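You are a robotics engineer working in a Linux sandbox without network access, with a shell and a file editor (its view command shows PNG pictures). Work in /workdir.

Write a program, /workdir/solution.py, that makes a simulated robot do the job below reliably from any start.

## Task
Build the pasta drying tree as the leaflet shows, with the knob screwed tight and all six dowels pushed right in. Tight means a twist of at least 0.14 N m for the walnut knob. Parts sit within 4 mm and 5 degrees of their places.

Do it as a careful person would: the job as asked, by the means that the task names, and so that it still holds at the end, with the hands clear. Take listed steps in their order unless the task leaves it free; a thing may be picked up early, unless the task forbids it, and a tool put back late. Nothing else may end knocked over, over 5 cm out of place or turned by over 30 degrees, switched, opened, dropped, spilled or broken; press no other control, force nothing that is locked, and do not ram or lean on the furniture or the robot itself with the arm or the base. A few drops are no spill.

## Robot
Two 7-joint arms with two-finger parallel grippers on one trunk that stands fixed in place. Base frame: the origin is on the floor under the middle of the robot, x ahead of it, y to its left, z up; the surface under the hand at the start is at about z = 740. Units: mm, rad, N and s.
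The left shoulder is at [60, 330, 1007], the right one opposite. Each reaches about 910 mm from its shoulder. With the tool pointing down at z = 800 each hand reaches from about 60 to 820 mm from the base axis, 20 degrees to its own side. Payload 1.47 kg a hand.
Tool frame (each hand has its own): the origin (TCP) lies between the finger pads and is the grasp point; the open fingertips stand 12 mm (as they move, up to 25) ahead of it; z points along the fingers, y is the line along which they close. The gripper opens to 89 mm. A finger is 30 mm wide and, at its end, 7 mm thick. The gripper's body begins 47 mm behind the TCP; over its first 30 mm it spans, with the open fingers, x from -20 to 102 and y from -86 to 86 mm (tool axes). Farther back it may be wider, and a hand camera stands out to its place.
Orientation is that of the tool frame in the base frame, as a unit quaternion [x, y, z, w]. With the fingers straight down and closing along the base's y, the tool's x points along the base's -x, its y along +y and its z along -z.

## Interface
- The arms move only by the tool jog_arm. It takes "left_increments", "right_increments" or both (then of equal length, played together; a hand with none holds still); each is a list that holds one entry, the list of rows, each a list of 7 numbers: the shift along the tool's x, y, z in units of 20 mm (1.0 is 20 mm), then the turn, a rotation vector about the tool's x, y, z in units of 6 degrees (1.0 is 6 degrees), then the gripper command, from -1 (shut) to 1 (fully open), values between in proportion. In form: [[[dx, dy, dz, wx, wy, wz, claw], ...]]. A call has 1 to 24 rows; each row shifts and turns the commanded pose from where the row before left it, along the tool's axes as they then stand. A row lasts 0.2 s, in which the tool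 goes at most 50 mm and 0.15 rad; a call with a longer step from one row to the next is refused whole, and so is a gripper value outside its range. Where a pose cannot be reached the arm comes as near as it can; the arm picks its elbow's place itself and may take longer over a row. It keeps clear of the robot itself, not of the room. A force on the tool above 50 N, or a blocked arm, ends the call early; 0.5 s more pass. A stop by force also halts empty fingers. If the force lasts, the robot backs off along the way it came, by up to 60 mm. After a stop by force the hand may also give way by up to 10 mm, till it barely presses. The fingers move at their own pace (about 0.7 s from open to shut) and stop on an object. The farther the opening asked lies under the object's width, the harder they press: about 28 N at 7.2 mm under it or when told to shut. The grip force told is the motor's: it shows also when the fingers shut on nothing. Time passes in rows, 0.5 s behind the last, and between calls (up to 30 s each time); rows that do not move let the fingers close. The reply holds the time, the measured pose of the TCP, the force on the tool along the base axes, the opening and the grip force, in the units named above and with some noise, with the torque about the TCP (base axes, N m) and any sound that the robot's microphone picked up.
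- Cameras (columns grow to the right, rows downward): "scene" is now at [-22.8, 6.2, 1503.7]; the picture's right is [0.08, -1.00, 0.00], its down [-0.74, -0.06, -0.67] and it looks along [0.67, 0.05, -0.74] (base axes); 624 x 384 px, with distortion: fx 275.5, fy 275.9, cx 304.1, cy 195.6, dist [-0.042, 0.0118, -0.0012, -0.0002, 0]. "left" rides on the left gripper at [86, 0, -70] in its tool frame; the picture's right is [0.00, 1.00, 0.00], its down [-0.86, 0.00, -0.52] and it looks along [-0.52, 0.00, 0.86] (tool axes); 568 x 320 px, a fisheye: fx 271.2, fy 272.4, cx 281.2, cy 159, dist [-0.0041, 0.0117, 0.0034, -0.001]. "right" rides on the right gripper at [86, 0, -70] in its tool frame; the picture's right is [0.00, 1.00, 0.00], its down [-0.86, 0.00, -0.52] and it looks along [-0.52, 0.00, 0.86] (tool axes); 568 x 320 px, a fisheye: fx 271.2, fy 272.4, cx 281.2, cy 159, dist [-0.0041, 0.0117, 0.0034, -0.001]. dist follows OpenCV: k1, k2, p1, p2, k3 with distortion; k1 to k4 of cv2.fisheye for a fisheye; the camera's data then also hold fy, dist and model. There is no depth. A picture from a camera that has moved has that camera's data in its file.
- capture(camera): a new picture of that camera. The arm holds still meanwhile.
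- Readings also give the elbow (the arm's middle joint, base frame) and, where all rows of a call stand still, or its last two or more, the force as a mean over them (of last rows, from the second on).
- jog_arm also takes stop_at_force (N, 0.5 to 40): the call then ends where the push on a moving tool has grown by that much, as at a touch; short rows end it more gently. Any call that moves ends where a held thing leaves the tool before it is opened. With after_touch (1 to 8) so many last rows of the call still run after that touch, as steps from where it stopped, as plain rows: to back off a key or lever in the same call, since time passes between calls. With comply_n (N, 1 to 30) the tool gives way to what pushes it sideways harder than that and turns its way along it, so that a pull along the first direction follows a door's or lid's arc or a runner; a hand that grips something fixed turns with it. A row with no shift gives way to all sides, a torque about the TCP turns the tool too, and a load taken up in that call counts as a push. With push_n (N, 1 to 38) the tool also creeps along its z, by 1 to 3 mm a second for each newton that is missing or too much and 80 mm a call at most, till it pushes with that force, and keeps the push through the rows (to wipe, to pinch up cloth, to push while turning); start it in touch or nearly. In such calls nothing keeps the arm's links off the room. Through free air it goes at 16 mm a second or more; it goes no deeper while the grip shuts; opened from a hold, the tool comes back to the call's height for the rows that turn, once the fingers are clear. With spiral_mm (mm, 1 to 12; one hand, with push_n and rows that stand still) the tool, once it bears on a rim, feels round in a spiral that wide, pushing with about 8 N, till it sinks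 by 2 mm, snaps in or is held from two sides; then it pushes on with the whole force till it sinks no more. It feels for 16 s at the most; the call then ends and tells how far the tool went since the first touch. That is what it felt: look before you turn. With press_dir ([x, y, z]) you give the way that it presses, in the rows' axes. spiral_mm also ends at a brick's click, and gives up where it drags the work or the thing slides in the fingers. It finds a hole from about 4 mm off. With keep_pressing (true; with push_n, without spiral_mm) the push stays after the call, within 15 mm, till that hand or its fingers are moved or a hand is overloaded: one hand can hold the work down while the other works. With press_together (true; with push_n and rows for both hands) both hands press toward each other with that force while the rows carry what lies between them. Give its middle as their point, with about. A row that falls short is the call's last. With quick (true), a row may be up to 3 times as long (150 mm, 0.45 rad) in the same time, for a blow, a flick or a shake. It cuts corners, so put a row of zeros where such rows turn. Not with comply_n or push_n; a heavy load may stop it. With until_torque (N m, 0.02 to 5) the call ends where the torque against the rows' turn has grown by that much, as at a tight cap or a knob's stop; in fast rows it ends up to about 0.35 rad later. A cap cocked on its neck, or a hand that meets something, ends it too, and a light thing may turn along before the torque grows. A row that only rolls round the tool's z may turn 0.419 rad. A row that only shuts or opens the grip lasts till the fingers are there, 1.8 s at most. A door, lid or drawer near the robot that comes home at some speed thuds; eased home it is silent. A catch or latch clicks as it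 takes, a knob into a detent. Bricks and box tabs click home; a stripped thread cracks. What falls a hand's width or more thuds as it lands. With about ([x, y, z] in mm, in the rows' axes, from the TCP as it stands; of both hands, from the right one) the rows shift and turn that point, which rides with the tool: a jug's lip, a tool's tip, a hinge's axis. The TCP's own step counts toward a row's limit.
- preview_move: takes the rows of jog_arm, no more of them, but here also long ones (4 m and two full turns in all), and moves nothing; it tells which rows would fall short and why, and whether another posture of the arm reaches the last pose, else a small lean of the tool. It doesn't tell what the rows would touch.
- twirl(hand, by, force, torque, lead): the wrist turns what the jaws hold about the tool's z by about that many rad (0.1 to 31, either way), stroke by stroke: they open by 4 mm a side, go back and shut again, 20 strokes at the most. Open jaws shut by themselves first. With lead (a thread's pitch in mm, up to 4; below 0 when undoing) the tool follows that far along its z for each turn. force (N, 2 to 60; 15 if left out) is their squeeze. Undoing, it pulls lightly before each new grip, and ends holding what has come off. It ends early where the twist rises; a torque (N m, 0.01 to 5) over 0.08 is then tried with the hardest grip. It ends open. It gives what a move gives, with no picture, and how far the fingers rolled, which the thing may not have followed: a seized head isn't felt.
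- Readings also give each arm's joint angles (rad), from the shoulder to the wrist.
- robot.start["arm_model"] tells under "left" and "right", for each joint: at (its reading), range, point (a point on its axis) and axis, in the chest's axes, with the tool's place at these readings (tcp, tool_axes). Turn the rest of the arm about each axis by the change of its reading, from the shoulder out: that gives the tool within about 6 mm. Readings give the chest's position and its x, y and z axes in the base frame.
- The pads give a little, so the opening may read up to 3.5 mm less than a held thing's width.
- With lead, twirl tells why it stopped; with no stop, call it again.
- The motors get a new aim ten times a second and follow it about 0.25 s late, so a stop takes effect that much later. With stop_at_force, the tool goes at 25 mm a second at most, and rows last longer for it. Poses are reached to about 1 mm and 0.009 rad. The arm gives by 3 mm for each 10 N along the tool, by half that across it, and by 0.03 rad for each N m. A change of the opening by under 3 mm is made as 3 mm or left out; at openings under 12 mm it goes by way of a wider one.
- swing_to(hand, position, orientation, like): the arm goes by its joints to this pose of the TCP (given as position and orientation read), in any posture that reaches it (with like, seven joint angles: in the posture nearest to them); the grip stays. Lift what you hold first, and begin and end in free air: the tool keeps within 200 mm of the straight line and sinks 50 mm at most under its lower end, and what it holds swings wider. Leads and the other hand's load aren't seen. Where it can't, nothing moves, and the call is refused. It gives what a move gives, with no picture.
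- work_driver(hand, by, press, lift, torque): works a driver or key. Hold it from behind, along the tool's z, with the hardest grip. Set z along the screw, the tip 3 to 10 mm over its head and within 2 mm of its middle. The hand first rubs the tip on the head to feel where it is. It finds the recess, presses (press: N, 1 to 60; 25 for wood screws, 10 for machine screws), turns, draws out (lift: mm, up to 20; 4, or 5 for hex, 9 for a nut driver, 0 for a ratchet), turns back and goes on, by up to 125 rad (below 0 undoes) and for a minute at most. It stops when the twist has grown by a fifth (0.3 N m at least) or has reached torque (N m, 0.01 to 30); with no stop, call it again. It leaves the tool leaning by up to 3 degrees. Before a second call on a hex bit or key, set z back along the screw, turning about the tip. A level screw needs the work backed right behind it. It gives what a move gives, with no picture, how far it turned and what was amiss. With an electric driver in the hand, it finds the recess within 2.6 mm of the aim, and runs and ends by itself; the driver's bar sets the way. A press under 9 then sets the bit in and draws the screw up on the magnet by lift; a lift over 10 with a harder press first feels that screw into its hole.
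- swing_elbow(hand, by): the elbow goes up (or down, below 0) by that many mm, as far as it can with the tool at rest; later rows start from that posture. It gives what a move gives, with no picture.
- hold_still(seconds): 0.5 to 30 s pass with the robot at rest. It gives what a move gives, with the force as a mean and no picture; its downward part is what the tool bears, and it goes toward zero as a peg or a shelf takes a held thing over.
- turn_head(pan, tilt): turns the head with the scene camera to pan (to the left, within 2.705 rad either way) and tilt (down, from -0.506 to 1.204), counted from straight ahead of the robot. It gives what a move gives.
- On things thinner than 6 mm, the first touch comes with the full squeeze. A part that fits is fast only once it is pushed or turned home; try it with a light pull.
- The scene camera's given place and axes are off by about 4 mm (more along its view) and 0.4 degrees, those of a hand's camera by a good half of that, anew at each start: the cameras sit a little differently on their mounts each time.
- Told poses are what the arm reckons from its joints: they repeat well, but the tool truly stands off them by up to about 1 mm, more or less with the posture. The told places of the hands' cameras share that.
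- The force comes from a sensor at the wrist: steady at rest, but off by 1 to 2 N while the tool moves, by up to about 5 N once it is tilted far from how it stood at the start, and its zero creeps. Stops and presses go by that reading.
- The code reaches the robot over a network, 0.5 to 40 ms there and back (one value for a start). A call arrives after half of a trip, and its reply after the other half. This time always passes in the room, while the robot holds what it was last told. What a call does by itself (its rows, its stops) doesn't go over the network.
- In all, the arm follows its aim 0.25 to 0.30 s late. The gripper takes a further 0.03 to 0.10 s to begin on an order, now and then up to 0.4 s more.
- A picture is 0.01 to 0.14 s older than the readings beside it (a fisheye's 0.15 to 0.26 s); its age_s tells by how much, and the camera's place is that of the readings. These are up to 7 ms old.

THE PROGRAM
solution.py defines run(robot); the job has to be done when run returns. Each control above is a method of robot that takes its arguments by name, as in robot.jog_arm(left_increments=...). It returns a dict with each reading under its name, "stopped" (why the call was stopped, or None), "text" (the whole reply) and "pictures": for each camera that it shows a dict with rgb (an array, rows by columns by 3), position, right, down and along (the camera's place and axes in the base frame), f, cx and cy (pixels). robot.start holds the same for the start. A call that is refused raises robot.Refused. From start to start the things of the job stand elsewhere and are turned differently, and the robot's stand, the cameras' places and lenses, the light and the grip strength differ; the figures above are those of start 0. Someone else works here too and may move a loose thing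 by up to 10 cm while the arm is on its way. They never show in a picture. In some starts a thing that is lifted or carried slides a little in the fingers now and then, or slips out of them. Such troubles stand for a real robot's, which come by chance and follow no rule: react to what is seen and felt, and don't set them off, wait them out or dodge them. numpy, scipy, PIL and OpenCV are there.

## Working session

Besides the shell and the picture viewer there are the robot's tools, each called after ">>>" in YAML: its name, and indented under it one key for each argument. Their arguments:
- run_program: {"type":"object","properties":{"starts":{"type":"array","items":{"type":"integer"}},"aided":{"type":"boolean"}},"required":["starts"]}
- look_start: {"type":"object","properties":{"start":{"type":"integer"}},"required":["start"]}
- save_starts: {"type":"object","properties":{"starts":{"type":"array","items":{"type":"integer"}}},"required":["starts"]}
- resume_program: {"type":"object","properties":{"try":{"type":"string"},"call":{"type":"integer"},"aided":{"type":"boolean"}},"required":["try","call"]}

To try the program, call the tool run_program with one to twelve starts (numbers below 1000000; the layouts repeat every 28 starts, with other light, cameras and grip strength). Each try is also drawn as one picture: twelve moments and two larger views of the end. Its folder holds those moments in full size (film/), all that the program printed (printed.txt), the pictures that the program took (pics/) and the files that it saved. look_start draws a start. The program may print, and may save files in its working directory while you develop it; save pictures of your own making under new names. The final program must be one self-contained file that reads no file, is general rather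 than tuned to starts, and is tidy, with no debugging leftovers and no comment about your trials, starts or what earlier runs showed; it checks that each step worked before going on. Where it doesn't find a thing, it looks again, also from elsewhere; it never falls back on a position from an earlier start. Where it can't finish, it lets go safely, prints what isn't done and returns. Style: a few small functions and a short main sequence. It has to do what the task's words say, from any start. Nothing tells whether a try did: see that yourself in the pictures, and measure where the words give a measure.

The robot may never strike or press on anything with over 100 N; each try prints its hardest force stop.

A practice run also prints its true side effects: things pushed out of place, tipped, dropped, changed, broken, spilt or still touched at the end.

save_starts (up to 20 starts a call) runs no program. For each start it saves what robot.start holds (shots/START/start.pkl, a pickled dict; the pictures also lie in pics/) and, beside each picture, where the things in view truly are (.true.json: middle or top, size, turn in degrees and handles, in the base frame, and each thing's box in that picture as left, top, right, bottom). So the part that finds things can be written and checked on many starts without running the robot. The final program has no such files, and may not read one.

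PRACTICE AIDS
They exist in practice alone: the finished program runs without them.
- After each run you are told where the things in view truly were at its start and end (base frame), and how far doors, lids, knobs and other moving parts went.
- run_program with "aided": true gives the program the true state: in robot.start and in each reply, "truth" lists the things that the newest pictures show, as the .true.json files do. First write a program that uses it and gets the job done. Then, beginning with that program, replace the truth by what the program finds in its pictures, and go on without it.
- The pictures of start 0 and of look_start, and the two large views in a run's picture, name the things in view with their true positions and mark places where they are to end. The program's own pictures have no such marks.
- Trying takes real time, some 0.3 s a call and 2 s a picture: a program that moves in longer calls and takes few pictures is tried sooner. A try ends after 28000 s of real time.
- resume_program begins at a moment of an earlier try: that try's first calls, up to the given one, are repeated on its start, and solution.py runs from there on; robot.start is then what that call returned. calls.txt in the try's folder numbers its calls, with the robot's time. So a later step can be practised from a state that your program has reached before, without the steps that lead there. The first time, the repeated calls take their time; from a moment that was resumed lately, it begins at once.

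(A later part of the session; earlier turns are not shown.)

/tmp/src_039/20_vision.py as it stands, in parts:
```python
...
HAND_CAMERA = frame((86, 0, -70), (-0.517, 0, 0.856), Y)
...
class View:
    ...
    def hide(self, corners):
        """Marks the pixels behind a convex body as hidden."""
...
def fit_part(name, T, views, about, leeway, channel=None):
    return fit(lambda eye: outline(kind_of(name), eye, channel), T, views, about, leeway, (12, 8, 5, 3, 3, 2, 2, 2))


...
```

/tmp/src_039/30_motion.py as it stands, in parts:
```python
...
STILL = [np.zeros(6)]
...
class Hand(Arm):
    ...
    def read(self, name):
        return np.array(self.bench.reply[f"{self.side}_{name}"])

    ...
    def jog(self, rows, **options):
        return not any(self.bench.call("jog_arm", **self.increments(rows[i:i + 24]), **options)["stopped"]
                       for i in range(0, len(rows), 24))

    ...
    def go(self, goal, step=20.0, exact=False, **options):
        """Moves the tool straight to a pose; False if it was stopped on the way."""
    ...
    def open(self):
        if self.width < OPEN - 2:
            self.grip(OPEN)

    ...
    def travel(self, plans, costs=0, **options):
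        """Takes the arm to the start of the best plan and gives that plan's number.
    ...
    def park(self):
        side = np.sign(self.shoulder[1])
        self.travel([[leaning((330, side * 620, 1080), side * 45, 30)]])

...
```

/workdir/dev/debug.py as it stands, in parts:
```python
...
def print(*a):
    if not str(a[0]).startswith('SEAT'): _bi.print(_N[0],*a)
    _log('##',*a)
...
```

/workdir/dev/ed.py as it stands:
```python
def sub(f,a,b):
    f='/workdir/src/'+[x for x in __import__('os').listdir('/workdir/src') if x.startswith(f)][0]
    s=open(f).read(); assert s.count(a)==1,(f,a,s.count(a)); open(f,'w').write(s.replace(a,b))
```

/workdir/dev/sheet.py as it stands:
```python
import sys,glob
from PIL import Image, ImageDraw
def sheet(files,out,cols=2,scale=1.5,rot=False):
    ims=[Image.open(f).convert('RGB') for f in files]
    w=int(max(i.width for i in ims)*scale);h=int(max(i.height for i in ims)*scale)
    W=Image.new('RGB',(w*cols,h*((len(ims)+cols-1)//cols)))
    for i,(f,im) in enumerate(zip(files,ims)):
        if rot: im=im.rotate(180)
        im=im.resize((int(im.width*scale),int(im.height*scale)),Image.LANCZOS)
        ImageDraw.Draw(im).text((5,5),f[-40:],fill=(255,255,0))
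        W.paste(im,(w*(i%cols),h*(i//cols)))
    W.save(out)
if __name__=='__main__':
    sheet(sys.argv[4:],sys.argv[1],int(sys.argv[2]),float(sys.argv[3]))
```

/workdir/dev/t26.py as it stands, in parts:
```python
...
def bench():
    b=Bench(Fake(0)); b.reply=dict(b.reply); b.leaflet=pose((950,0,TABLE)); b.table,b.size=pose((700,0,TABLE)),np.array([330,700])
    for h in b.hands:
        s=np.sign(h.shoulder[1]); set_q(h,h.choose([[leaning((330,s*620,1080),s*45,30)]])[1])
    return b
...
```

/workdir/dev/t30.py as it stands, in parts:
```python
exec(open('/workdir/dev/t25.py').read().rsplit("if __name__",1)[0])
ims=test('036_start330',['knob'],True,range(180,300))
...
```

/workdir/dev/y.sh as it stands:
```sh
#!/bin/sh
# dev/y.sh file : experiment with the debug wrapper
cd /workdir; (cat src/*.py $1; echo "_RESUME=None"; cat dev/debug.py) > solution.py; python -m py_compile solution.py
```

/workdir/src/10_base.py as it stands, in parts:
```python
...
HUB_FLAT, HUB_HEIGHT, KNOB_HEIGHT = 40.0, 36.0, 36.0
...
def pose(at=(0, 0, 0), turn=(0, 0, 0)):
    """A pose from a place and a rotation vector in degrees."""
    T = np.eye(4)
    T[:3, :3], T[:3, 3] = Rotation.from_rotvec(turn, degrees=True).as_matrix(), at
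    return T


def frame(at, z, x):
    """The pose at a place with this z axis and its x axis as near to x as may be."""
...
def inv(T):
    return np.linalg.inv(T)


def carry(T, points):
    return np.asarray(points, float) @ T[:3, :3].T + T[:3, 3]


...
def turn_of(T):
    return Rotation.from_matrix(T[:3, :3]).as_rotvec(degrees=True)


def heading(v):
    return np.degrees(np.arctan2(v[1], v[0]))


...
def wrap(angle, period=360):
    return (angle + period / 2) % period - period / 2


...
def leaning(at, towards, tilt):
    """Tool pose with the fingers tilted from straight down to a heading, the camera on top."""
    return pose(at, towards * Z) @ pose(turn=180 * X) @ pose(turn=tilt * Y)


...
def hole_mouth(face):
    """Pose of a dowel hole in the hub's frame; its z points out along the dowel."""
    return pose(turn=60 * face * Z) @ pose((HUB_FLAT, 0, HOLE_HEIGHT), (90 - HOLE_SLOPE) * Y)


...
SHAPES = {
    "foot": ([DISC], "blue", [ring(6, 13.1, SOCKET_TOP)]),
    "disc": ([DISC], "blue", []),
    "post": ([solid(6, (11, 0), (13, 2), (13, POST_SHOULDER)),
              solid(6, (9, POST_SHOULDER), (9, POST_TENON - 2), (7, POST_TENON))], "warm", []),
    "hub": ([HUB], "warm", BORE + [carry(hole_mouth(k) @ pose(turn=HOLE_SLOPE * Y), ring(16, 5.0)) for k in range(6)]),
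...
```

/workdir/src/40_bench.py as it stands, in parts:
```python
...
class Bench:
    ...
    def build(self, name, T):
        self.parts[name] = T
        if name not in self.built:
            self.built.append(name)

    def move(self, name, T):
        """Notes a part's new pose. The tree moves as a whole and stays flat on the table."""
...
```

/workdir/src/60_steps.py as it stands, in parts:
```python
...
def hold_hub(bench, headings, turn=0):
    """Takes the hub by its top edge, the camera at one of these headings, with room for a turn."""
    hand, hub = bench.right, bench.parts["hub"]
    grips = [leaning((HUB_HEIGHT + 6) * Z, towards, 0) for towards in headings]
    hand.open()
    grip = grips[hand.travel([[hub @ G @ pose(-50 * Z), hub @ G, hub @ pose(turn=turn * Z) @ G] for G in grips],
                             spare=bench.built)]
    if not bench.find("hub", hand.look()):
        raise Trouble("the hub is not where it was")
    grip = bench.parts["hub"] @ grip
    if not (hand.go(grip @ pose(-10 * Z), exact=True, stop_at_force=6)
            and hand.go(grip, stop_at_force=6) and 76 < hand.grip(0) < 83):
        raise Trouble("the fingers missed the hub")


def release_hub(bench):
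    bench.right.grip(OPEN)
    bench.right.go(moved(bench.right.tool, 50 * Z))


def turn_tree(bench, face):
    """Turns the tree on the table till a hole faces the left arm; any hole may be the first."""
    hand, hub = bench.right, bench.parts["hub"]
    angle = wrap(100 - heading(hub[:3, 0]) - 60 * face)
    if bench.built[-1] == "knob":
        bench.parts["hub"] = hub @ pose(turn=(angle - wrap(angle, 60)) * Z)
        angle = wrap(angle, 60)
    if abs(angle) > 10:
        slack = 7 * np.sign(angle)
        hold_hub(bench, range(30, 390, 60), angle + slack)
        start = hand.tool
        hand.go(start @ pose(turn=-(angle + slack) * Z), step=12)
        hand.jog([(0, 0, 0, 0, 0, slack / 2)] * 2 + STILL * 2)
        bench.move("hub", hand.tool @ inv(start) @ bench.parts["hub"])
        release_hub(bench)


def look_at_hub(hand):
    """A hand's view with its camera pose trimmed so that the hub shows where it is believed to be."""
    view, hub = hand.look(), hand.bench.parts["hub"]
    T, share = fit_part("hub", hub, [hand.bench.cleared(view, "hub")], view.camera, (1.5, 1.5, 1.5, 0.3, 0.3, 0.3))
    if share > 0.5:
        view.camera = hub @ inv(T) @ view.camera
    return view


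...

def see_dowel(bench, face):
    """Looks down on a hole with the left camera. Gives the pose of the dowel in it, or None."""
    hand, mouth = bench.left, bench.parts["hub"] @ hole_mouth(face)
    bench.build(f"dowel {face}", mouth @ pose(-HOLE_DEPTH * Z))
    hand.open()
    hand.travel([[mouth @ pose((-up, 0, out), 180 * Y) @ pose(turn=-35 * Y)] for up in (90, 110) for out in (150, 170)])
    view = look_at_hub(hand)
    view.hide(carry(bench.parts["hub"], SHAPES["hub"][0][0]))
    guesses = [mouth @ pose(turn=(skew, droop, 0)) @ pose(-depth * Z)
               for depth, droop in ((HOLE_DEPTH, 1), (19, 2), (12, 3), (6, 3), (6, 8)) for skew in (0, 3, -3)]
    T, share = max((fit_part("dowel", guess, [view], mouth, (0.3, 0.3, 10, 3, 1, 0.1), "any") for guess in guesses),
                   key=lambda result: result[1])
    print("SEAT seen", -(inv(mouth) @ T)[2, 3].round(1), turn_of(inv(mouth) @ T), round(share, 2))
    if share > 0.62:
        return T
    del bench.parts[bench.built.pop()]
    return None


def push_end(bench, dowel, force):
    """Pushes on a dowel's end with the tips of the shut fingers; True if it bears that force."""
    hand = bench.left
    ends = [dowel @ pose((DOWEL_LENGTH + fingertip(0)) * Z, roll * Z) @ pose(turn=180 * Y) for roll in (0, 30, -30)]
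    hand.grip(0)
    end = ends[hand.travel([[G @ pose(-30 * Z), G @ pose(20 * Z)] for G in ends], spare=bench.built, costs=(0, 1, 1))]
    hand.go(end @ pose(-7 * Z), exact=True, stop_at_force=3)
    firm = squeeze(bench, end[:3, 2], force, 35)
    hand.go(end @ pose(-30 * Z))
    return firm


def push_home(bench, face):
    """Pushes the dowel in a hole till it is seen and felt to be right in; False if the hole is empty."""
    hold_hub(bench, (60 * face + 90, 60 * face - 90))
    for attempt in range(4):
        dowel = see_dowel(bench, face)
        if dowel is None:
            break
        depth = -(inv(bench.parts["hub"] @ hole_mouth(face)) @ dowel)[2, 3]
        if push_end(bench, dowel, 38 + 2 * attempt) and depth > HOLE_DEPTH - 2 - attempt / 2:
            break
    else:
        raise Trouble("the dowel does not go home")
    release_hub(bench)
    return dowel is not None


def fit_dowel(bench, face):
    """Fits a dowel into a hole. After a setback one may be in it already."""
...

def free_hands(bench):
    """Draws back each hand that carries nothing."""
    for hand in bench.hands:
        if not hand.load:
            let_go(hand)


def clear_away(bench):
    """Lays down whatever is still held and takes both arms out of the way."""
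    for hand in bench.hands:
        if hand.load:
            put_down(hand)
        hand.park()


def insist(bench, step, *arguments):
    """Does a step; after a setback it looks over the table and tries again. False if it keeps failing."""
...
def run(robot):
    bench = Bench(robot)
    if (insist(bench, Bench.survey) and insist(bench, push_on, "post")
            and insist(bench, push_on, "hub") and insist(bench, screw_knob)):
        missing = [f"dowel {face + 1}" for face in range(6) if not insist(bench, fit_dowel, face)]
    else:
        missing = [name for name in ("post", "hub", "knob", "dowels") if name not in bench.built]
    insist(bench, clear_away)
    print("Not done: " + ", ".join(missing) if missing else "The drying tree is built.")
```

```bash
cd /workdir && diff -r src /tmp/src_039 && cat > /tmp/p.py <<'E'
import sys; sys.path.insert(0,'/workdir/dev')
from ed import sub
sub('60','''    """Takes the hub by its top edge, the camera at one of these headings, with room for a turn."""
    hand, hub = bench.right, bench.parts["hub"]
    grips = [leaning((HUB_HEIGHT + 6) * Z, towards, 0) for towards in headings]
    hand.open()
    grip = grips[hand.travel([[hub @ G @ pose(-50 * Z), hub @ G, hub @ pose(turn=turn * Z) @ G] for G in grips],
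                             spare=bench.built)]
''','''    """Takes the hub by its top edge, the camera at one of these headings, with room for a turn.

    The fingers creep down in a turn, so for one they start higher and keep off the dowels if they can."""
    hand, hub = bench.right, bench.parts["hub"]
    grips = [leaning((HUB_HEIGHT + (7.5 if turn else 6)) * Z, towards, 0) for towards in headings]
    dowels = [sum(f"dowel {(towards + side) // 60 % 6}" in bench.built for side in (90, 270)) for towards in headings]
    hand.open()
    grip = grips[hand.travel([[hub @ G @ pose(-50 * Z), hub @ G, hub @ pose(turn=turn * Z) @ G] for G in grips],
                             spare=bench.built, costs=dowels if turn else 0)]
''')
s=open('/workdir/src/60_steps.py').read()
a=s.index('def see_dowel'); b=s.index('def push_end')
print(s[a:b])
s=s[:a]+'''def measure_dowel(hand, face):
    """The pose of the dowel that a hand's camera shows in a hole, or None, and how deep it is in."""
    hub = hand.bench.parts["hub"]
    view, mouth = look_at_hub(hand), hub @ hole_mouth(face)
    view.hide(carry(hub, SHAPES["hub"][0][0]))
    guesses = [mouth @ pose(turn=(skew, droop, 0)) @ pose(-depth * Z)
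               for depth, droop in ((HOLE_DEPTH, 1), (19, 2), (12, 3), (6, 3), (6, 8)) for skew in (0, 3, -3)]
    T, share = max((fit_part("dowel", guess, [view], mouth, (0.3, 0.3, 10, 3, 1, 0.1), "any") for guess in guesses),
                   key=lambda result: result[1])
    print("SEAT seen", hand.side, face, -(inv(mouth) @ T)[2, 3].round(1), turn_of(inv(mouth) @ T), round(share, 2))
    return (T, -(inv(mouth) @ T)[2, 3]) if share > 0.62 else (None, 0)


def see_dowel(bench, face):
    """Looks down on a hole with the left camera and measures the dowel in it, if there is one."""
    hand, mouth = bench.left, bench.parts["hub"] @ hole_mouth(face)
    bench.build(f"dowel {face}", mouth @ pose(-HOLE_DEPTH * Z))
    hand.open()
    hand.travel([[mouth @ pose((-up, 0, out), 180 * Y) @ pose(turn=-35 * Y)] for up in (90, 110) for out in (150, 170)])
    dowel, depth = measure_dowel(hand, face)
    if dowel is None:
        bench.built.remove(f"dowel {face}")
        del bench.parts[f"dowel {face}"]
    return dowel, depth


'''+s[b:]
open('/workdir/src/60_steps.py','w').write(s)
sub('60','''        dowel = see_dowel(bench, face)
        if dowel is None:
            break
        depth = -(inv(bench.parts["hub"] @ hole_mouth(face)) @ dowel)[2, 3]
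        if push_end(bench, dowel, 38 + 2 * attempt) and depth > HOLE_DEPTH - 2 - attempt / 2:
            break
''','''        dowel, depth = see_dowel(bench, face)
        if dowel is None or (push_end(bench, dowel, 38 + 2 * attempt) and depth > HOLE_DEPTH - 2 - attempt / 2):
            break
''')
sub('60','''def free_hands(bench):''','''def looks_home(bench, face):
    """Looks down on a dowel with the right camera, from several places if need be; True if it is right in."""
    hand, mouth = bench.right, bench.parts["hub"] @ hole_mouth(face)
    rolls = (0, 180, 20, -20, 160, 200)
    hand.open()
    for aside in (0, 35, -35):
        eye = mouth @ frame((-170, aside, 150), (170, -aside, -30), Z)
        hand.travel([[eye @ pose(turn=roll * Z) @ inv(HAND_CAMERA)] for roll in rolls], costs=(0, 0, 1, 1, 1, 1))
        if measure_dowel(hand, face)[1] > HOLE_DEPTH - 2:
            return True
    return False


def inspect_dowel(bench, face):
    """Makes sure that later work has not shifted a dowel, and pushes it in again if it has."""
    if not bench.left.load:
        bench.left.park()
    if bench.left.load or not looks_home(bench, face):
        turn_tree(bench, face)
        if bench.left.load or not push_home(bench, face):
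            fit_dowel(bench, face)


def free_hands(bench):''')
sub('60','''        missing = [f"dowel {face + 1}" for face in range(6) if not insist(bench, fit_dowel, face)]
''','''        fitted = [face for face in range(6) if insist(bench, fit_dowel, face)]
        home = [face for face in fitted if insist(bench, inspect_dowel, face)]
        missing = [f"dowel {face + 1}" for face in range(6) if face not in home]
''')
E
python /tmp/p.py
```

```text
def see_dowel(bench, face):
    """Looks down on a hole with the left camera. Gives the pose of the dowel in it, or None."""
    hand, mouth = bench.left, bench.parts["hub"] @ hole_mouth(face)
    bench.build(f"dowel {face}", mouth @ pose(-HOLE_DEPTH * Z))
    hand.open()
    hand.travel([[mouth @ pose((-up, 0, out), 180 * Y) @ pose(turn=-35 * Y)] for up in (90, 110) for out in (150, 170)])
    view = look_at_hub(hand)
    view.hide(carry(bench.parts["hub"], SHAPES["hub"][0][0]))
    guesses = [mouth @ pose(turn=(skew, droop, 0)) @ pose(-depth * Z)
               for depth, droop in ((HOLE_DEPTH, 1), (19, 2), (12, 3), (6, 3), (6, 8)) for skew in (0, 3, -3)]
    T, share = max((fit_part("dowel", guess, [view], mouth, (0.3, 0.3, 10, 3, 1, 0.1), "any") for guess in guesses),
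                   key=lambda result: result[1])
    print("SEAT seen", -(inv(mouth) @ T)[2, 3].round(1), turn_of(inv(mouth) @ T), round(share, 2))
    if share > 0.62:
        return T
    del bench.parts[bench.built.pop()]
    return None
```

```bash
cd /workdir && cat > /tmp/p.py <<'E'
import sys; sys.path.insert(0,'/workdir/dev')
from ed import sub
sub('60','''    if not bench.left.load:
        bench.left.park()
    if bench.left.load or not looks_home(bench, face):
        turn_tree(bench, face)
        if bench.left.load or not push_home(bench, face):
            fit_dowel(bench, face)
''','''    if not looks_home(bench, face):
        fit_dowel(bench, face)
        clear_away(bench)
''')
sub('60','''    """Fits a dowel into a hole. After a setback one may be in it already."""
    turn_tree(bench, face)
    if bench.setbacks and not bench.left.load and push_home(bench, face):
''','''    """Fits a dowel into a hole. On a second go one may be in it already."""
    turn_tree(bench, face)
    if (bench.setbacks or f"dowel {face}" in bench.built) and not bench.left.load and push_home(bench, face):
''')
sub('60','''        home = [face''','''        insist(bench, clear_away)
        home = [face''')
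E
python /tmp/p.py && cat > dev/e13.py <<'E'

# leave one dowel short on purpose
_push_home=push_home; _squeeze=squeeze; _start_dowel=start_dowel; _SHORT=[None,False,False]
def start_dowel(bench,face):
    if _SHORT[0] is None: _SHORT[0]=int(abs(bench.parts['rest'][0,3])//1+abs(bench.parts['rest'][1,3])//1)%5; print('short face',_SHORT[0])
    _SHORT[1]=face==_SHORT[0] and not _SHORT[2]
    try: return _start_dowel(bench,face)
    finally: _SHORT[1]=False
def squeeze(bench,way,force,travel): return _squeeze(bench,way,force,travel-7*_SHORT[1])
def push_home(bench,face):
    if face==_SHORT[0] and not _SHORT[2]: _SHORT[2]=True; return True
    return _push_home(bench,face)
E
dev/y.sh dev/e13.py
```

```text
(no output)
```

>>> run_program:
  starts: [1019,360,361,362,363,364]
  aided: true

```text
start 1019: the program ran to its end; ended at 1174 s after 774 calls; force stops 0; side effects: none; picture: runs/052_start1019/film.png
truly, at the start (base frame, mm): marble foot middle [682.0, -94.0, 772.0], turned 9.0 degrees; beech post middle [549.0, -405.0, 753.0], turned 98.0 degrees; six-sided hub middle [685.0, -339.0, 758.0], turned 51.0 degrees; birch dowel middle [499.0, 142.0, 757.0], turned 7.0 degrees; birch dowel middle [538.0, 147.0, 757.0], turned 7.0 degrees; birch dowel middle [578.0, 152.0, 757.0], turned 7.0 degrees; birch dowel middle [619.0, 157.0, 757.0], turned -173.0 degrees; birch dowel middle [657.0, 161.0, 757.0], turned 7.0 degrees; birch dowel middle [697.0, 166.0, 757.0], turned 7.0 degrees; walnut knob middle [708.0, -475.0, 758.0], turned -35.0 degrees; dowel rest middle [599.0, 154.0, 748.0], turned -83.0 degrees
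truly, at the end (base frame, mm): marble foot middle [567.0, -195.0, 772.0], turned 44.0 degrees; beech post middle [567.0, -195.0, 922.0], turned -16.0 degrees; six-sided hub middle [567.0, -195.0, 1052.0], turned 42.0 degrees; birch dowel middle [458.0, -159.0, 1062.0], turned 106.0 degrees; birch dowel middle [484.0, -272.0, 1062.0], turned -149.0 degrees; birch dowel middle [592.0, -305.0, 1062.0], turned -138.0 degrees; birch dowel middle [675.0, -228.0, 1062.0], turned 41.0 degrees; birch dowel middle [649.0, -117.0, 1063.0], turned -18.0 degrees; birch dowel middle [542.0, -85.0, 1062.0], turned 42.0 degrees; walnut knob middle [567.0, -195.0, 1088.0], turned 44.0 degrees
166 short face 0
774 The drying tree is built.

start 360: the program ran to its end; ended at 1461 s after 995 calls; force stops 0; side effects: none; picture: runs/052_start360/film.png
truly, at the start (base frame, mm): marble foot middle [592.0, 73.0, 772.0], turned 88.0 degrees; beech post middle [404.0, -187.0, 753.0], turned 101.0 degrees; six-sided hub middle [613.0, -372.0, 758.0], turned -153.0 degrees; birch dowel middle [454.0, 335.0, 757.0], turned 3.0 degrees; birch dowel middle [494.0, 337.0, 757.0], turned 3.0 degrees; birch dowel middle [534.0, 339.0, 757.0], turned 3.0 degrees; birch dowel middle [575.0, 342.0, 757.0], turned -177.0 degrees; birch dowel middle [614.0, 344.0, 757.0], turned 3.0 degrees; birch dowel middle [654.0, 346.0, 757.0], turned 3.0 degrees; walnut knob middle [574.0, -178.0, 758.0], turned -106.0 degrees; dowel rest middle [555.0, 340.0, 748.0], turned -87.0 degrees
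truly, at the end (base frame, mm): marble foot middle [555.0, -182.0, 772.0], turned 104.0 degrees; beech post middle [554.0, -182.0, 922.0], turned 43.0 degrees; six-sided hub middle [554.0, -182.0, 1052.0], turned -79.0 degrees; birch dowel middle [447.0, -146.0, 1062.0], turned 109.0 degrees; birch dowel middle [470.0, -257.0, 1062.0], turned 164.0 degrees; birch dowel middle [580.0, -308.0, 1059.0], turned -150.0 degrees; birch dowel middle [662.0, -217.0, 1062.0], turned 45.0 degrees; birch dowel middle [639.0, -107.0, 1063.0], turned -18.0 degrees; birch dowel middle [531.0, -71.0, 1064.0], turned 44.0 degrees; walnut knob middle [554.0, -182.0, 1088.0], turned -76.0 degrees
179 short face 2
766 Setback: the right hand cannot get there
788 Setback: the right hand cannot get there
810 Setback: the right hand cannot get there
834 Setback: the right hand cannot get there
857 Setback: the right hand cannot get there
879 Setback: the right hand cannot get there
901 Setback: the right hand cannot get there
924 Setback: the right hand cannot get there
946 Setback: the right hand cannot get there
968 Setback: the right hand cannot get there
995 Not done: dowel 3

start 361: the program ran to its end; ended at 1263 s after 843 calls; force stops 0; side effects: none; picture: runs/052_start361/film.png
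truly, at the start (base frame, mm): marble foot middle [597.0, -4.0, 772.0], turned 90.0 degrees; beech post middle [508.0, -266.0, 753.0], turned 89.0 degrees; six-sided hub middle [605.0, -356.0, 758.0], turned -143.0 degrees; birch dowel middle [500.0, 234.0, 757.0], turned 32.0 degrees; birch dowel middle [534.0, 255.0, 757.0], turned 32.0 degrees; birch dowel middle [568.0, 276.0, 757.0], turned 32.0 degrees; birch dowel middle [603.0, 298.0, 757.0], turned -148.0 degrees; birch dowel middle [636.0, 318.0, 757.0], turned 32.0 degrees; birch dowel middle [670.0, 339.0, 757.0], turned 32.0 degrees; walnut knob middle [776.0, -285.0, 758.0], turned -31.0 degrees; dowel rest middle [586.0, 287.0, 748.0], turned -58.0 degrees
truly, at the end (base frame, mm): marble foot middle [562.0, -184.0, 772.0], turned 165.0 degrees; beech post middle [562.0, -184.0, 922.0], turned 104.0 degrees; six-sided hub middle [562.0, -184.0, 1052.0], turned 42.0 degrees; birch dowel middle [452.0, -149.0, 1063.0], turned 107.0 degrees; birch dowel middle [478.0, -260.0, 1063.0], turned 152.0 degrees; birch dowel middle [587.0, -294.0, 1062.0], turned -136.0 degrees; birch dowel middle [670.0, -217.0, 1062.0], turned 42.0 degrees; birch dowel middle [646.0, -108.0, 1063.0], turned -17.0 degrees; birch dowel middle [536.0, -74.0, 1062.0], turned 42.0 degrees; walnut knob middle [562.0, -184.0, 1088.0], turned -17.0 degrees
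212 short face 0
843 The drying tree is built.

start 362: the program ran to its end; ended at 1380 s after 930 calls; force stops 0; side effects: none; picture: runs/052_start362/film.png
truly, at the start (base frame, mm): marble foot middle [675.0, 24.0, 772.0], turned -24.0 degrees; beech post middle [474.0, -307.0, 753.0], turned 95.0 degrees; six-sided hub middle [651.0, -200.0, 758.0], turned 152.0 degrees; birch dowel middle [562.0, 270.0, 757.0], turned 20.0 degrees; birch dowel middle [600.0, 284.0, 757.0], turned 20.0 degrees; birch dowel middle [637.0, 297.0, 757.0], turned 20.0 degrees; birch dowel middle [676.0, 311.0, 757.0], turned -160.0 degrees; birch dowel middle [713.0, 324.0, 757.0], turned 20.0 degrees; birch dowel middle [750.0, 338.0, 757.0], turned 20.0 degrees; walnut knob middle [701.0, -355.0, 758.0], turned 126.0 degrees; dowel rest middle [657.0, 304.0, 748.0], turned -70.0 degrees
truly, at the end (base frame, mm): marble foot middle [547.0, -176.0, 772.0], turned -16.0 degrees; beech post middle [547.0, -177.0, 922.0], turned 44.0 degrees; six-sided hub middle [547.0, -177.0, 1052.0], turned -138.0 degrees; birch dowel middle [523.0, -66.0, 1062.0], turned 41.0 degrees; birch dowel middle [439.0, -142.0, 1062.0], turned 101.0 degrees; birch dowel middle [463.0, -252.0, 1062.0], turned 163.0 degrees; birch dowel middle [571.0, -287.0, 1062.0], turned -15.0 degrees; birch dowel middle [655.0, -211.0, 1062.0], turned -79.0 degrees; birch dowel middle [631.0, -101.0, 1063.0], turned -14.0 degrees; walnut knob middle [547.0, -177.0, 1088.0], turned 105.0 degrees
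185 short face 0
930 The drying tree is built.

start 363: the program ran to its end; ended at 1212 s after 814 calls; force stops 0; side effects: none; picture: runs/052_start363/film.png
truly, at the start (base frame, mm): marble foot middle [657.0, 36.0, 772.0], turned -50.0 degrees; beech post middle [599.0, -266.0, 753.0], turned 86.0 degrees; six-sided hub middle [812.0, -196.0, 758.0], turned 115.0 degrees; birch dowel middle [594.0, 307.0, 757.0], turned 17.0 degrees; birch dowel middle [632.0, 318.0, 757.0], turned 17.0 degrees; birch dowel middle [670.0, 330.0, 757.0], turned 17.0 degrees; birch dowel middle [710.0, 343.0, 757.0], turned -163.0 degrees; birch dowel middle [747.0, 354.0, 757.0], turned 17.0 degrees; birch dowel middle [785.0, 366.0, 757.0], turned 17.0 degrees; walnut knob middle [694.0, -338.0, 758.0], turned 163.0 degrees
truly, at the end (base frame, mm): marble foot middle [585.0, -183.0, 772.0], turned 44.0 degrees; beech post middle [585.0, -183.0, 922.0], turned 163.0 degrees; six-sided hub middle [585.0, -183.0, 1052.0], turned -139.0 degrees; birch dowel middle [478.0, -147.0, 1062.0], turned 103.0 degrees; birch dowel middle [501.0, -259.0, 1062.0], turned 162.0 degrees; birch dowel middle [610.0, -293.0, 1063.0], turned -142.0 degrees; birch dowel middle [692.0, -219.0, 1063.0], turned 36.0 degrees; birch dowel middle [670.0, -108.0, 1063.0], turned -17.0 degrees; birch dowel middle [562.0, -72.0, 1064.0], turned 86.0 degrees; walnut knob middle [585.0, -183.0, 1088.0], turned -76.0 degrees
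184 short face 4
814 The drying tree is built.

start 364: the program ran to its end; ended at 1409 s after 999 calls; force stops 0; side effects: none; picture: runs/052_start364/film.png
truly, at the start (base frame, mm): marble foot middle [598.0, 57.0, 772.0], turned -100.0 degrees; beech post middle [647.0, -217.0, 753.0], turned 102.0 degrees; six-sided hub middle [780.0, -83.0, 758.0], turned 51.0 degrees; birch dowel middle [562.0, 335.0, 757.0], turned -5.0 degrees; birch dowel middle [602.0, 332.0, 757.0], turned -5.0 degrees; birch dowel middle [642.0, 328.0, 757.0], turned -5.0 degrees; birch dowel middle [683.0, 325.0, 757.0], turned 175.0 degrees; birch dowel middle [721.0, 322.0, 757.0], turned -5.0 degrees; birch dowel middle [761.0, 318.0, 757.0], turned -5.0 degrees; walnut knob middle [735.0, -249.0, 758.0], turned -46.0 degrees; dowel rest middle [662.0, 327.0, 748.0], turned -95.0 degrees
truly, at the end (base frame, mm): marble foot middle [579.0, -182.0, 772.0], turned 35.0 degrees; beech post middle [579.0, -182.0, 922.0], turned 156.0 degrees; six-sided hub middle [579.0, -182.0, 1052.0], turned -142.0 degrees; birch dowel middle [490.0, -253.0, 1062.0], turned 164.0 degrees; birch dowel middle [596.0, -294.0, 1062.0], turned -135.0 degrees; birch dowel middle [685.0, -223.0, 1063.0], turned -80.0 degrees; birch dowel middle [667.0, -111.0, 1063.0], turned -19.0 degrees; birch dowel middle [562.0, -70.0, 1062.0], turned 156.0 degrees; birch dowel middle [473.0, -142.0, 1063.0], turned 167.0 degrees; walnut knob middle [579.0, -182.0, 1088.0], turned 36.0 degrees
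193 short face 4
999 The drying tree is built.
```

```bash
cd /workdir && cat > dev/insp.py <<'E'
import sys,re,glob,numpy as np
errs=[]
for f in sorted(g for a in sys.argv[1:] for g in glob.glob(f'/workdir/runs/{a}/log.txt')):
    out=[];truth=None
    for l in open(f):
        if '   truth' in l: truth=l
        m=re.search(r'SEAT seen right (\d) (\S+) \[(.*?)\] (\S+)',l)
        if 'FIT' in l and ' dowel ' in l: mid=np.array(re.search(r'mid \[(.*?)\]',l)[1].split(),float)
        if m:
            P=lambda k:[np.array(x.split(','),float) for x in re.findall(k+r' \[(.*?)\]',truth)]
            hub=P('hub')[0]; d=min(P('dowel'),key=lambda d:np.linalg.norm(d-mid)); t=26-(np.hypot(*(d-hub)[:2])-113.4)
            out.append(f'{m[1]}:{float(m[2]):.1f}/{t:.1f}({m[4]})'); errs.append(float(m[2])-t)
        if '== STEP' in l and 'inspect' not in l and out: out.append('|')
    print(f.split('/')[-2],' '.join(out[:16]))
e=np.array(errs); print(len(e),np.percentile(e,[0,5,25,50,75,95,100]).round(1))
E
python dev/insp.py '052_*'; C=170 dev/lt 052_start360 740 768 | grep -v "FIT.*dowel\|truth" | head -30
```

```text
052_start1019 0:25.1/24.6(0.95) 1:26.6/26.2(0.99) 2:26.7/26.6(0.99) 3:26.5/26.5(0.95) 4:27.1/26.2(0.93) 5:27.0/26.6(0.98) |
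052_start360 0:26.2/26.5(0.97) 1:27.4/26.8(0.97) 2:13.8/10.7(0.93) 2:12.3/10.7(0.96) 2:12.9/10.7(0.96) 2:12.7/10.7(0.98) 2:12.9/10.7(0.94) 2:12.5/10.7(0.93) 2:13.2/10.7(0.97) 2:12.9/10.7(0.95) 2:13.0/10.7(0.91) 2:12.5/10.7(0.97) 2:12.8/10.7(0.94) 2:13.4/10.7(0.97) 2:13.3/10.7(0.98) 2:13.2/10.7(0.94)
052_start361 0:24.9/24.0(0.96) 1:26.4/26.1(0.98) 2:26.2/26.6(0.98) 3:26.3/26.5(0.97) 4:26.2/26.1(0.99) 5:26.3/26.4(0.97) |
052_start362 0:20.9/20.5(0.97) 0:21.4/20.5(0.88) 0:20.7/20.5(0.95) 1:26.7/25.9(0.97) 2:26.5/26.8(0.97) 3:26.7/26.8(0.96) 4:26.3/26.2(0.93) 5:26.9/26.1(0.9) |
052_start363 0:26.8/26.5(0.98) 1:26.4/26.1(0.99) 2:27.1/26.6(0.96) 3:26.2/26.5(0.97) 4:26.6/26.0(0.97) 5:26.3/26.0(0.99) |
052_start364 0:27.1/26.2(0.98) 1:26.1/26.1(0.98) 2:26.3/25.6(0.98) 3:26.8/26.2(0.92) 4:23.4/23.3(0.96) 4:23.9/23.3(0.95) 4:23.7/23.3(0.96) 5:27.0/26.1(0.98) |
69 [-0.4 -0.2  0.3  0.9  2.2  2.6  3.2]
740 == STEP 11 inspect_dowel cpu27 pic79 0
745 ## SEAT seen right 0 26.2 [-1.2  2.1 -0. ] 0.97
745 == STEP 12 inspect_dowel cpu28 pic80 1
753 ## SEAT seen right 1 27.4 [-1.4  1.2  0. ] 0.97
753 == STEP 13 inspect_dowel cpu28 pic81 2
759 ## SEAT seen right 2 13.8 [-1.2  2.3 -0. ] 0.93
762 ## SEAT seen right 2 12.3 [-1.5  3.   0. ] 0.96
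766 ## SEAT seen right 2 12.9 [-1.   3.2  0.1] 0.96
766 ## Setback: the right hand cannot get there
767 t1187/1.7 jog_arm l grip<let_go<free_hands  [ 330.2  619.3 1080.1] F [-2.2 -0.4  1.4] M [-0.01, -0.21, -0.1] w 21.8  
768 t1189/1.7 jog_arm l go<let_go<free_hands  [ 308.7  597.9 1173.9] F [-2.1 -0.6  1.4] M [0.02, -0.2, -0.09] w 21.8  
```

```bash
cd /workdir && cat > /tmp/z.py <<'E'
import glob,re,sys,numpy as np
np.set_printoptions(precision=1,suppress=True,linewidth=200)
rows={}
for f in sorted(glob.glob('runs/'+sys.argv[1]+'/log.txt')):
    for l in open(f):
        m=re.match(r'(\d+) t\S+ jog_arm r (\S+) (\{.*?\})? *\[(.*?)\] F \[(.*?)\] M \[(.*?)\] w ([\d.]+)',l)
        if not m: continue
        w=m[2].replace('<fit_dowel','').replace('<inspect_dowel','')
        if 'turn_tree' in w and 'open' not in w:
            p=np.array(m[4].split(),float);F=np.array(m[5].split(),float);M=np.array(m[6].split(','),float)
            if p[2]<1083: rows.setdefault(w,[]).append((p[2],F[2],abs(M[2]),float(m[7])))
for w,r in rows.items():
    r=np.array(r); q=lambda i: np.percentile(r[:,i],[0,5,50,95,100])
    print(w,len(r),'z',q(0),'Mz',q(2).round(2).tolist(),'w',q(3))
E
python /tmp/z.py '052_*'; grep -c "" runs/052_start364/log.txt; grep "== STEP\|SEAT seen" runs/052_start364/log.txt | tail -32 | cut -c1-90; ls runs/052_start361/pics/*right.png | tail -6 | xargs python dev/sheet.py /tmp/a.png 3 0.9
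```

```text
go<hold_hub<turn_tree 37 z [1076.8 1076.9 1077.4 1078.1 1078.3] Mz [0.0, 0.0, 0.01, 0.03, 0.04] w [88.7 88.7 88.8 88.8 88.8]
grip<hold_hub<turn_tree 37 z [1076.8 1076.9 1077.5 1078.1 1078.4] Mz [0.0, 0.0, 0.01, 0.03, 0.04] w [79.9 79.9 80.  80.  80. ]
go<turn_tree 37 z [1075.  1075.2 1075.6 1076.3 1076.6] Mz [0.22, 0.24, 0.44, 0.63, 0.74] w [80.8 81.5 82.4 82.9 82.9]
turn_tree 37 z [1075.8 1076.7 1077.6 1078.8 1079. ] Mz [0.0, 0.0, 0.01, 0.03, 0.04] w [80.8 81.4 82.1 82.5 82.5]
grip<release_hub<turn_tree 37 z [1076.9 1077.  1077.4 1077.9 1078. ] Mz [0.0, 0.0, 0.01, 0.03, 0.04] w [88.7 88.7 88.8 88.8 88.8]
2003
56 == STEP 2 push_on cpu5 pic9 hub
89 == STEP 3 screw_knob cpu6 pic13
154 == STEP 4 fit_dowel cpu8 pic20 0
241 ## SEAT seen left 0 26.2 [-0.9  1.7 -0. ] 0.91
269 == STEP 5 fit_dowel cpu13 pic38 1
352 ## SEAT seen left 1 27.1 [-0.8  1.2 -0. ] 0.93
377 == STEP 6 fit_dowel cpu19 pic50 2
458 ## SEAT seen left 2 25.9 [-1.   1.8 -0. ] 0.95
483 == STEP 7 fit_dowel cpu21 pic60 3
582 ## SEAT seen left 3 26.2 [-0.5  0.9  0. ] 0.78
608 == STEP 8 fit_dowel cpu24 pic70 4
689 == STEP 9 fit_dowel cpu29 pic78 5
780 ## SEAT seen left 5 7.2 [-1.4  2.5  0. ] 0.94
815 ## SEAT seen left 5 26.3 [-1.2  1.8 -0. ] 0.94
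841 == STEP 10 clear_away cpu32 pic88
853 == STEP 11 inspect_dowel cpu32 pic88 0
859 ## SEAT seen right 0 27.1 [-0.8  1.2 -0. ] 0.98
859 == STEP 12 inspect_dowel cpu33 pic89 1
867 ## SEAT seen right 1 26.1 [-0.7  2.  -0. ] 0.98
867 == STEP 13 inspect_dowel cpu33 pic90 2
873 ## SEAT seen right 2 26.3 [-1.3  1.9 -0. ] 0.98
873 == STEP 14 inspect_dowel cpu33 pic91 3
877 ## SEAT seen right 3 26.8 [-1.4  2.   0. ] 0.92
877 == STEP 15 inspect_dowel cpu33 pic92 4
884 ## SEAT seen right 4 23.4 [-0.3  1.5 -0. ] 0.96
887 ## SEAT seen right 4 23.9 [-0.3  0.6  0. ] 0.95
890 ## SEAT seen right 4 23.7 [-0.7  0.8 -0. ] 0.96
916 ## SEAT seen left 4 23.0 [-0.3  1.7 -0. ] 0.91
948 ## SEAT seen left 4 26.8 [-0.4  1.3  0. ] 0.89
987 == STEP 16 inspect_dowel cpu36 pic101 5
993 ## SEAT seen right 5 27.0 [-1.5  0.8 -0. ] 0.98
993 == STEP 17 clear_away cpu37 pic102
```

View /tmp/a.png

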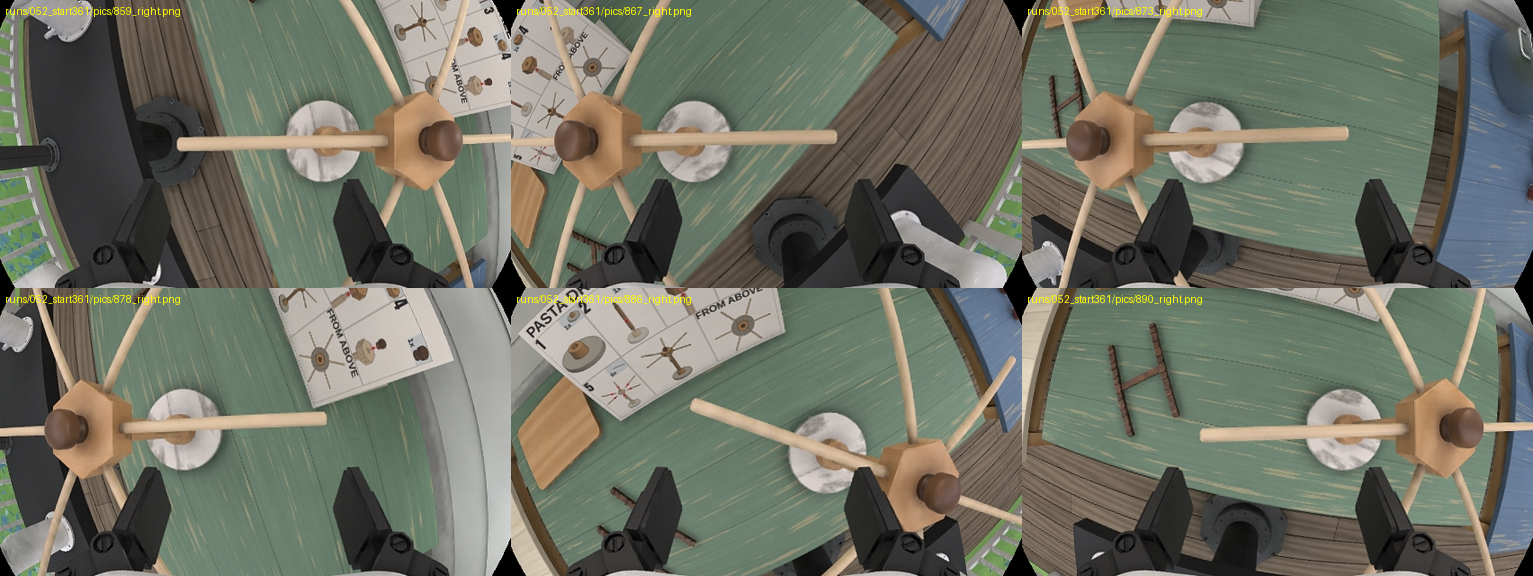

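```bash
cd /workdir && cat > /tmp/p.py <<'E'
import sys; sys.path.insert(0,'/workdir/dev')
from ed import sub
s=open('/workdir/src/60_steps.py').read()
a=s.index('def turn_tree'); b=s.index('def look_at_hub')
s=s[:a]+'''def turn_hub(bench, angle):
    """Turns the tree on the table by its hub, going a little beyond and back for the play in its joints."""
    hand, slack = bench.right, 7 * np.sign(angle)
    hold_hub(bench, range(30, 390, 60), angle + slack)
    start = hand.tool
    hand.go(start @ pose(turn=-(angle + slack) * Z), step=12)
    hand.jog([(0, 0, 0, 0, 0, slack / 2)] * 2 + STILL * 2)
    bench.move("hub", hand.tool @ inv(start) @ bench.parts["hub"])
    release_hub(bench)


def turn_tree(bench, face):
    """Turns the tree, stroke by stroke, till a hole faces the left arm; any hole may be the first."""
    angle = lambda: wrap(100 - heading(bench.parts["hub"][:3, 0]) - 60 * face)
    if bench.built[-1] == "knob":
        bench.parts["hub"] = bench.parts["hub"] @ pose(turn=(angle() - wrap(angle(), 60)) * Z)
    for _ in range(3):
        if abs(angle()) > 10:
            turn_hub(bench, np.clip(angle(), -70, 70))


'''+s[b:]
open('/workdir/src/60_steps.py','w').write(s)
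sub('60','if measure_dowel(hand, face)[1] > HOLE_DEPTH - 2:','if measure_dowel(hand, face)[1] > HOLE_DEPTH - 0.7:')
E
python /tmp/p.py && sed -i 's#//1)%5; print#//1)%3+1; print#' dev/e13.py && grep -n "%3" dev/e13.py | cut -c1-160 && dev/y.sh dev/e13.py
```

```text
5:    if _SHORT[0] is None: _SHORT[0]=int(abs(bench.parts['rest'][0,3])//1+abs(bench.parts['rest'][1,3])//1)%3+1; print('short face',_SHORT[0])
```

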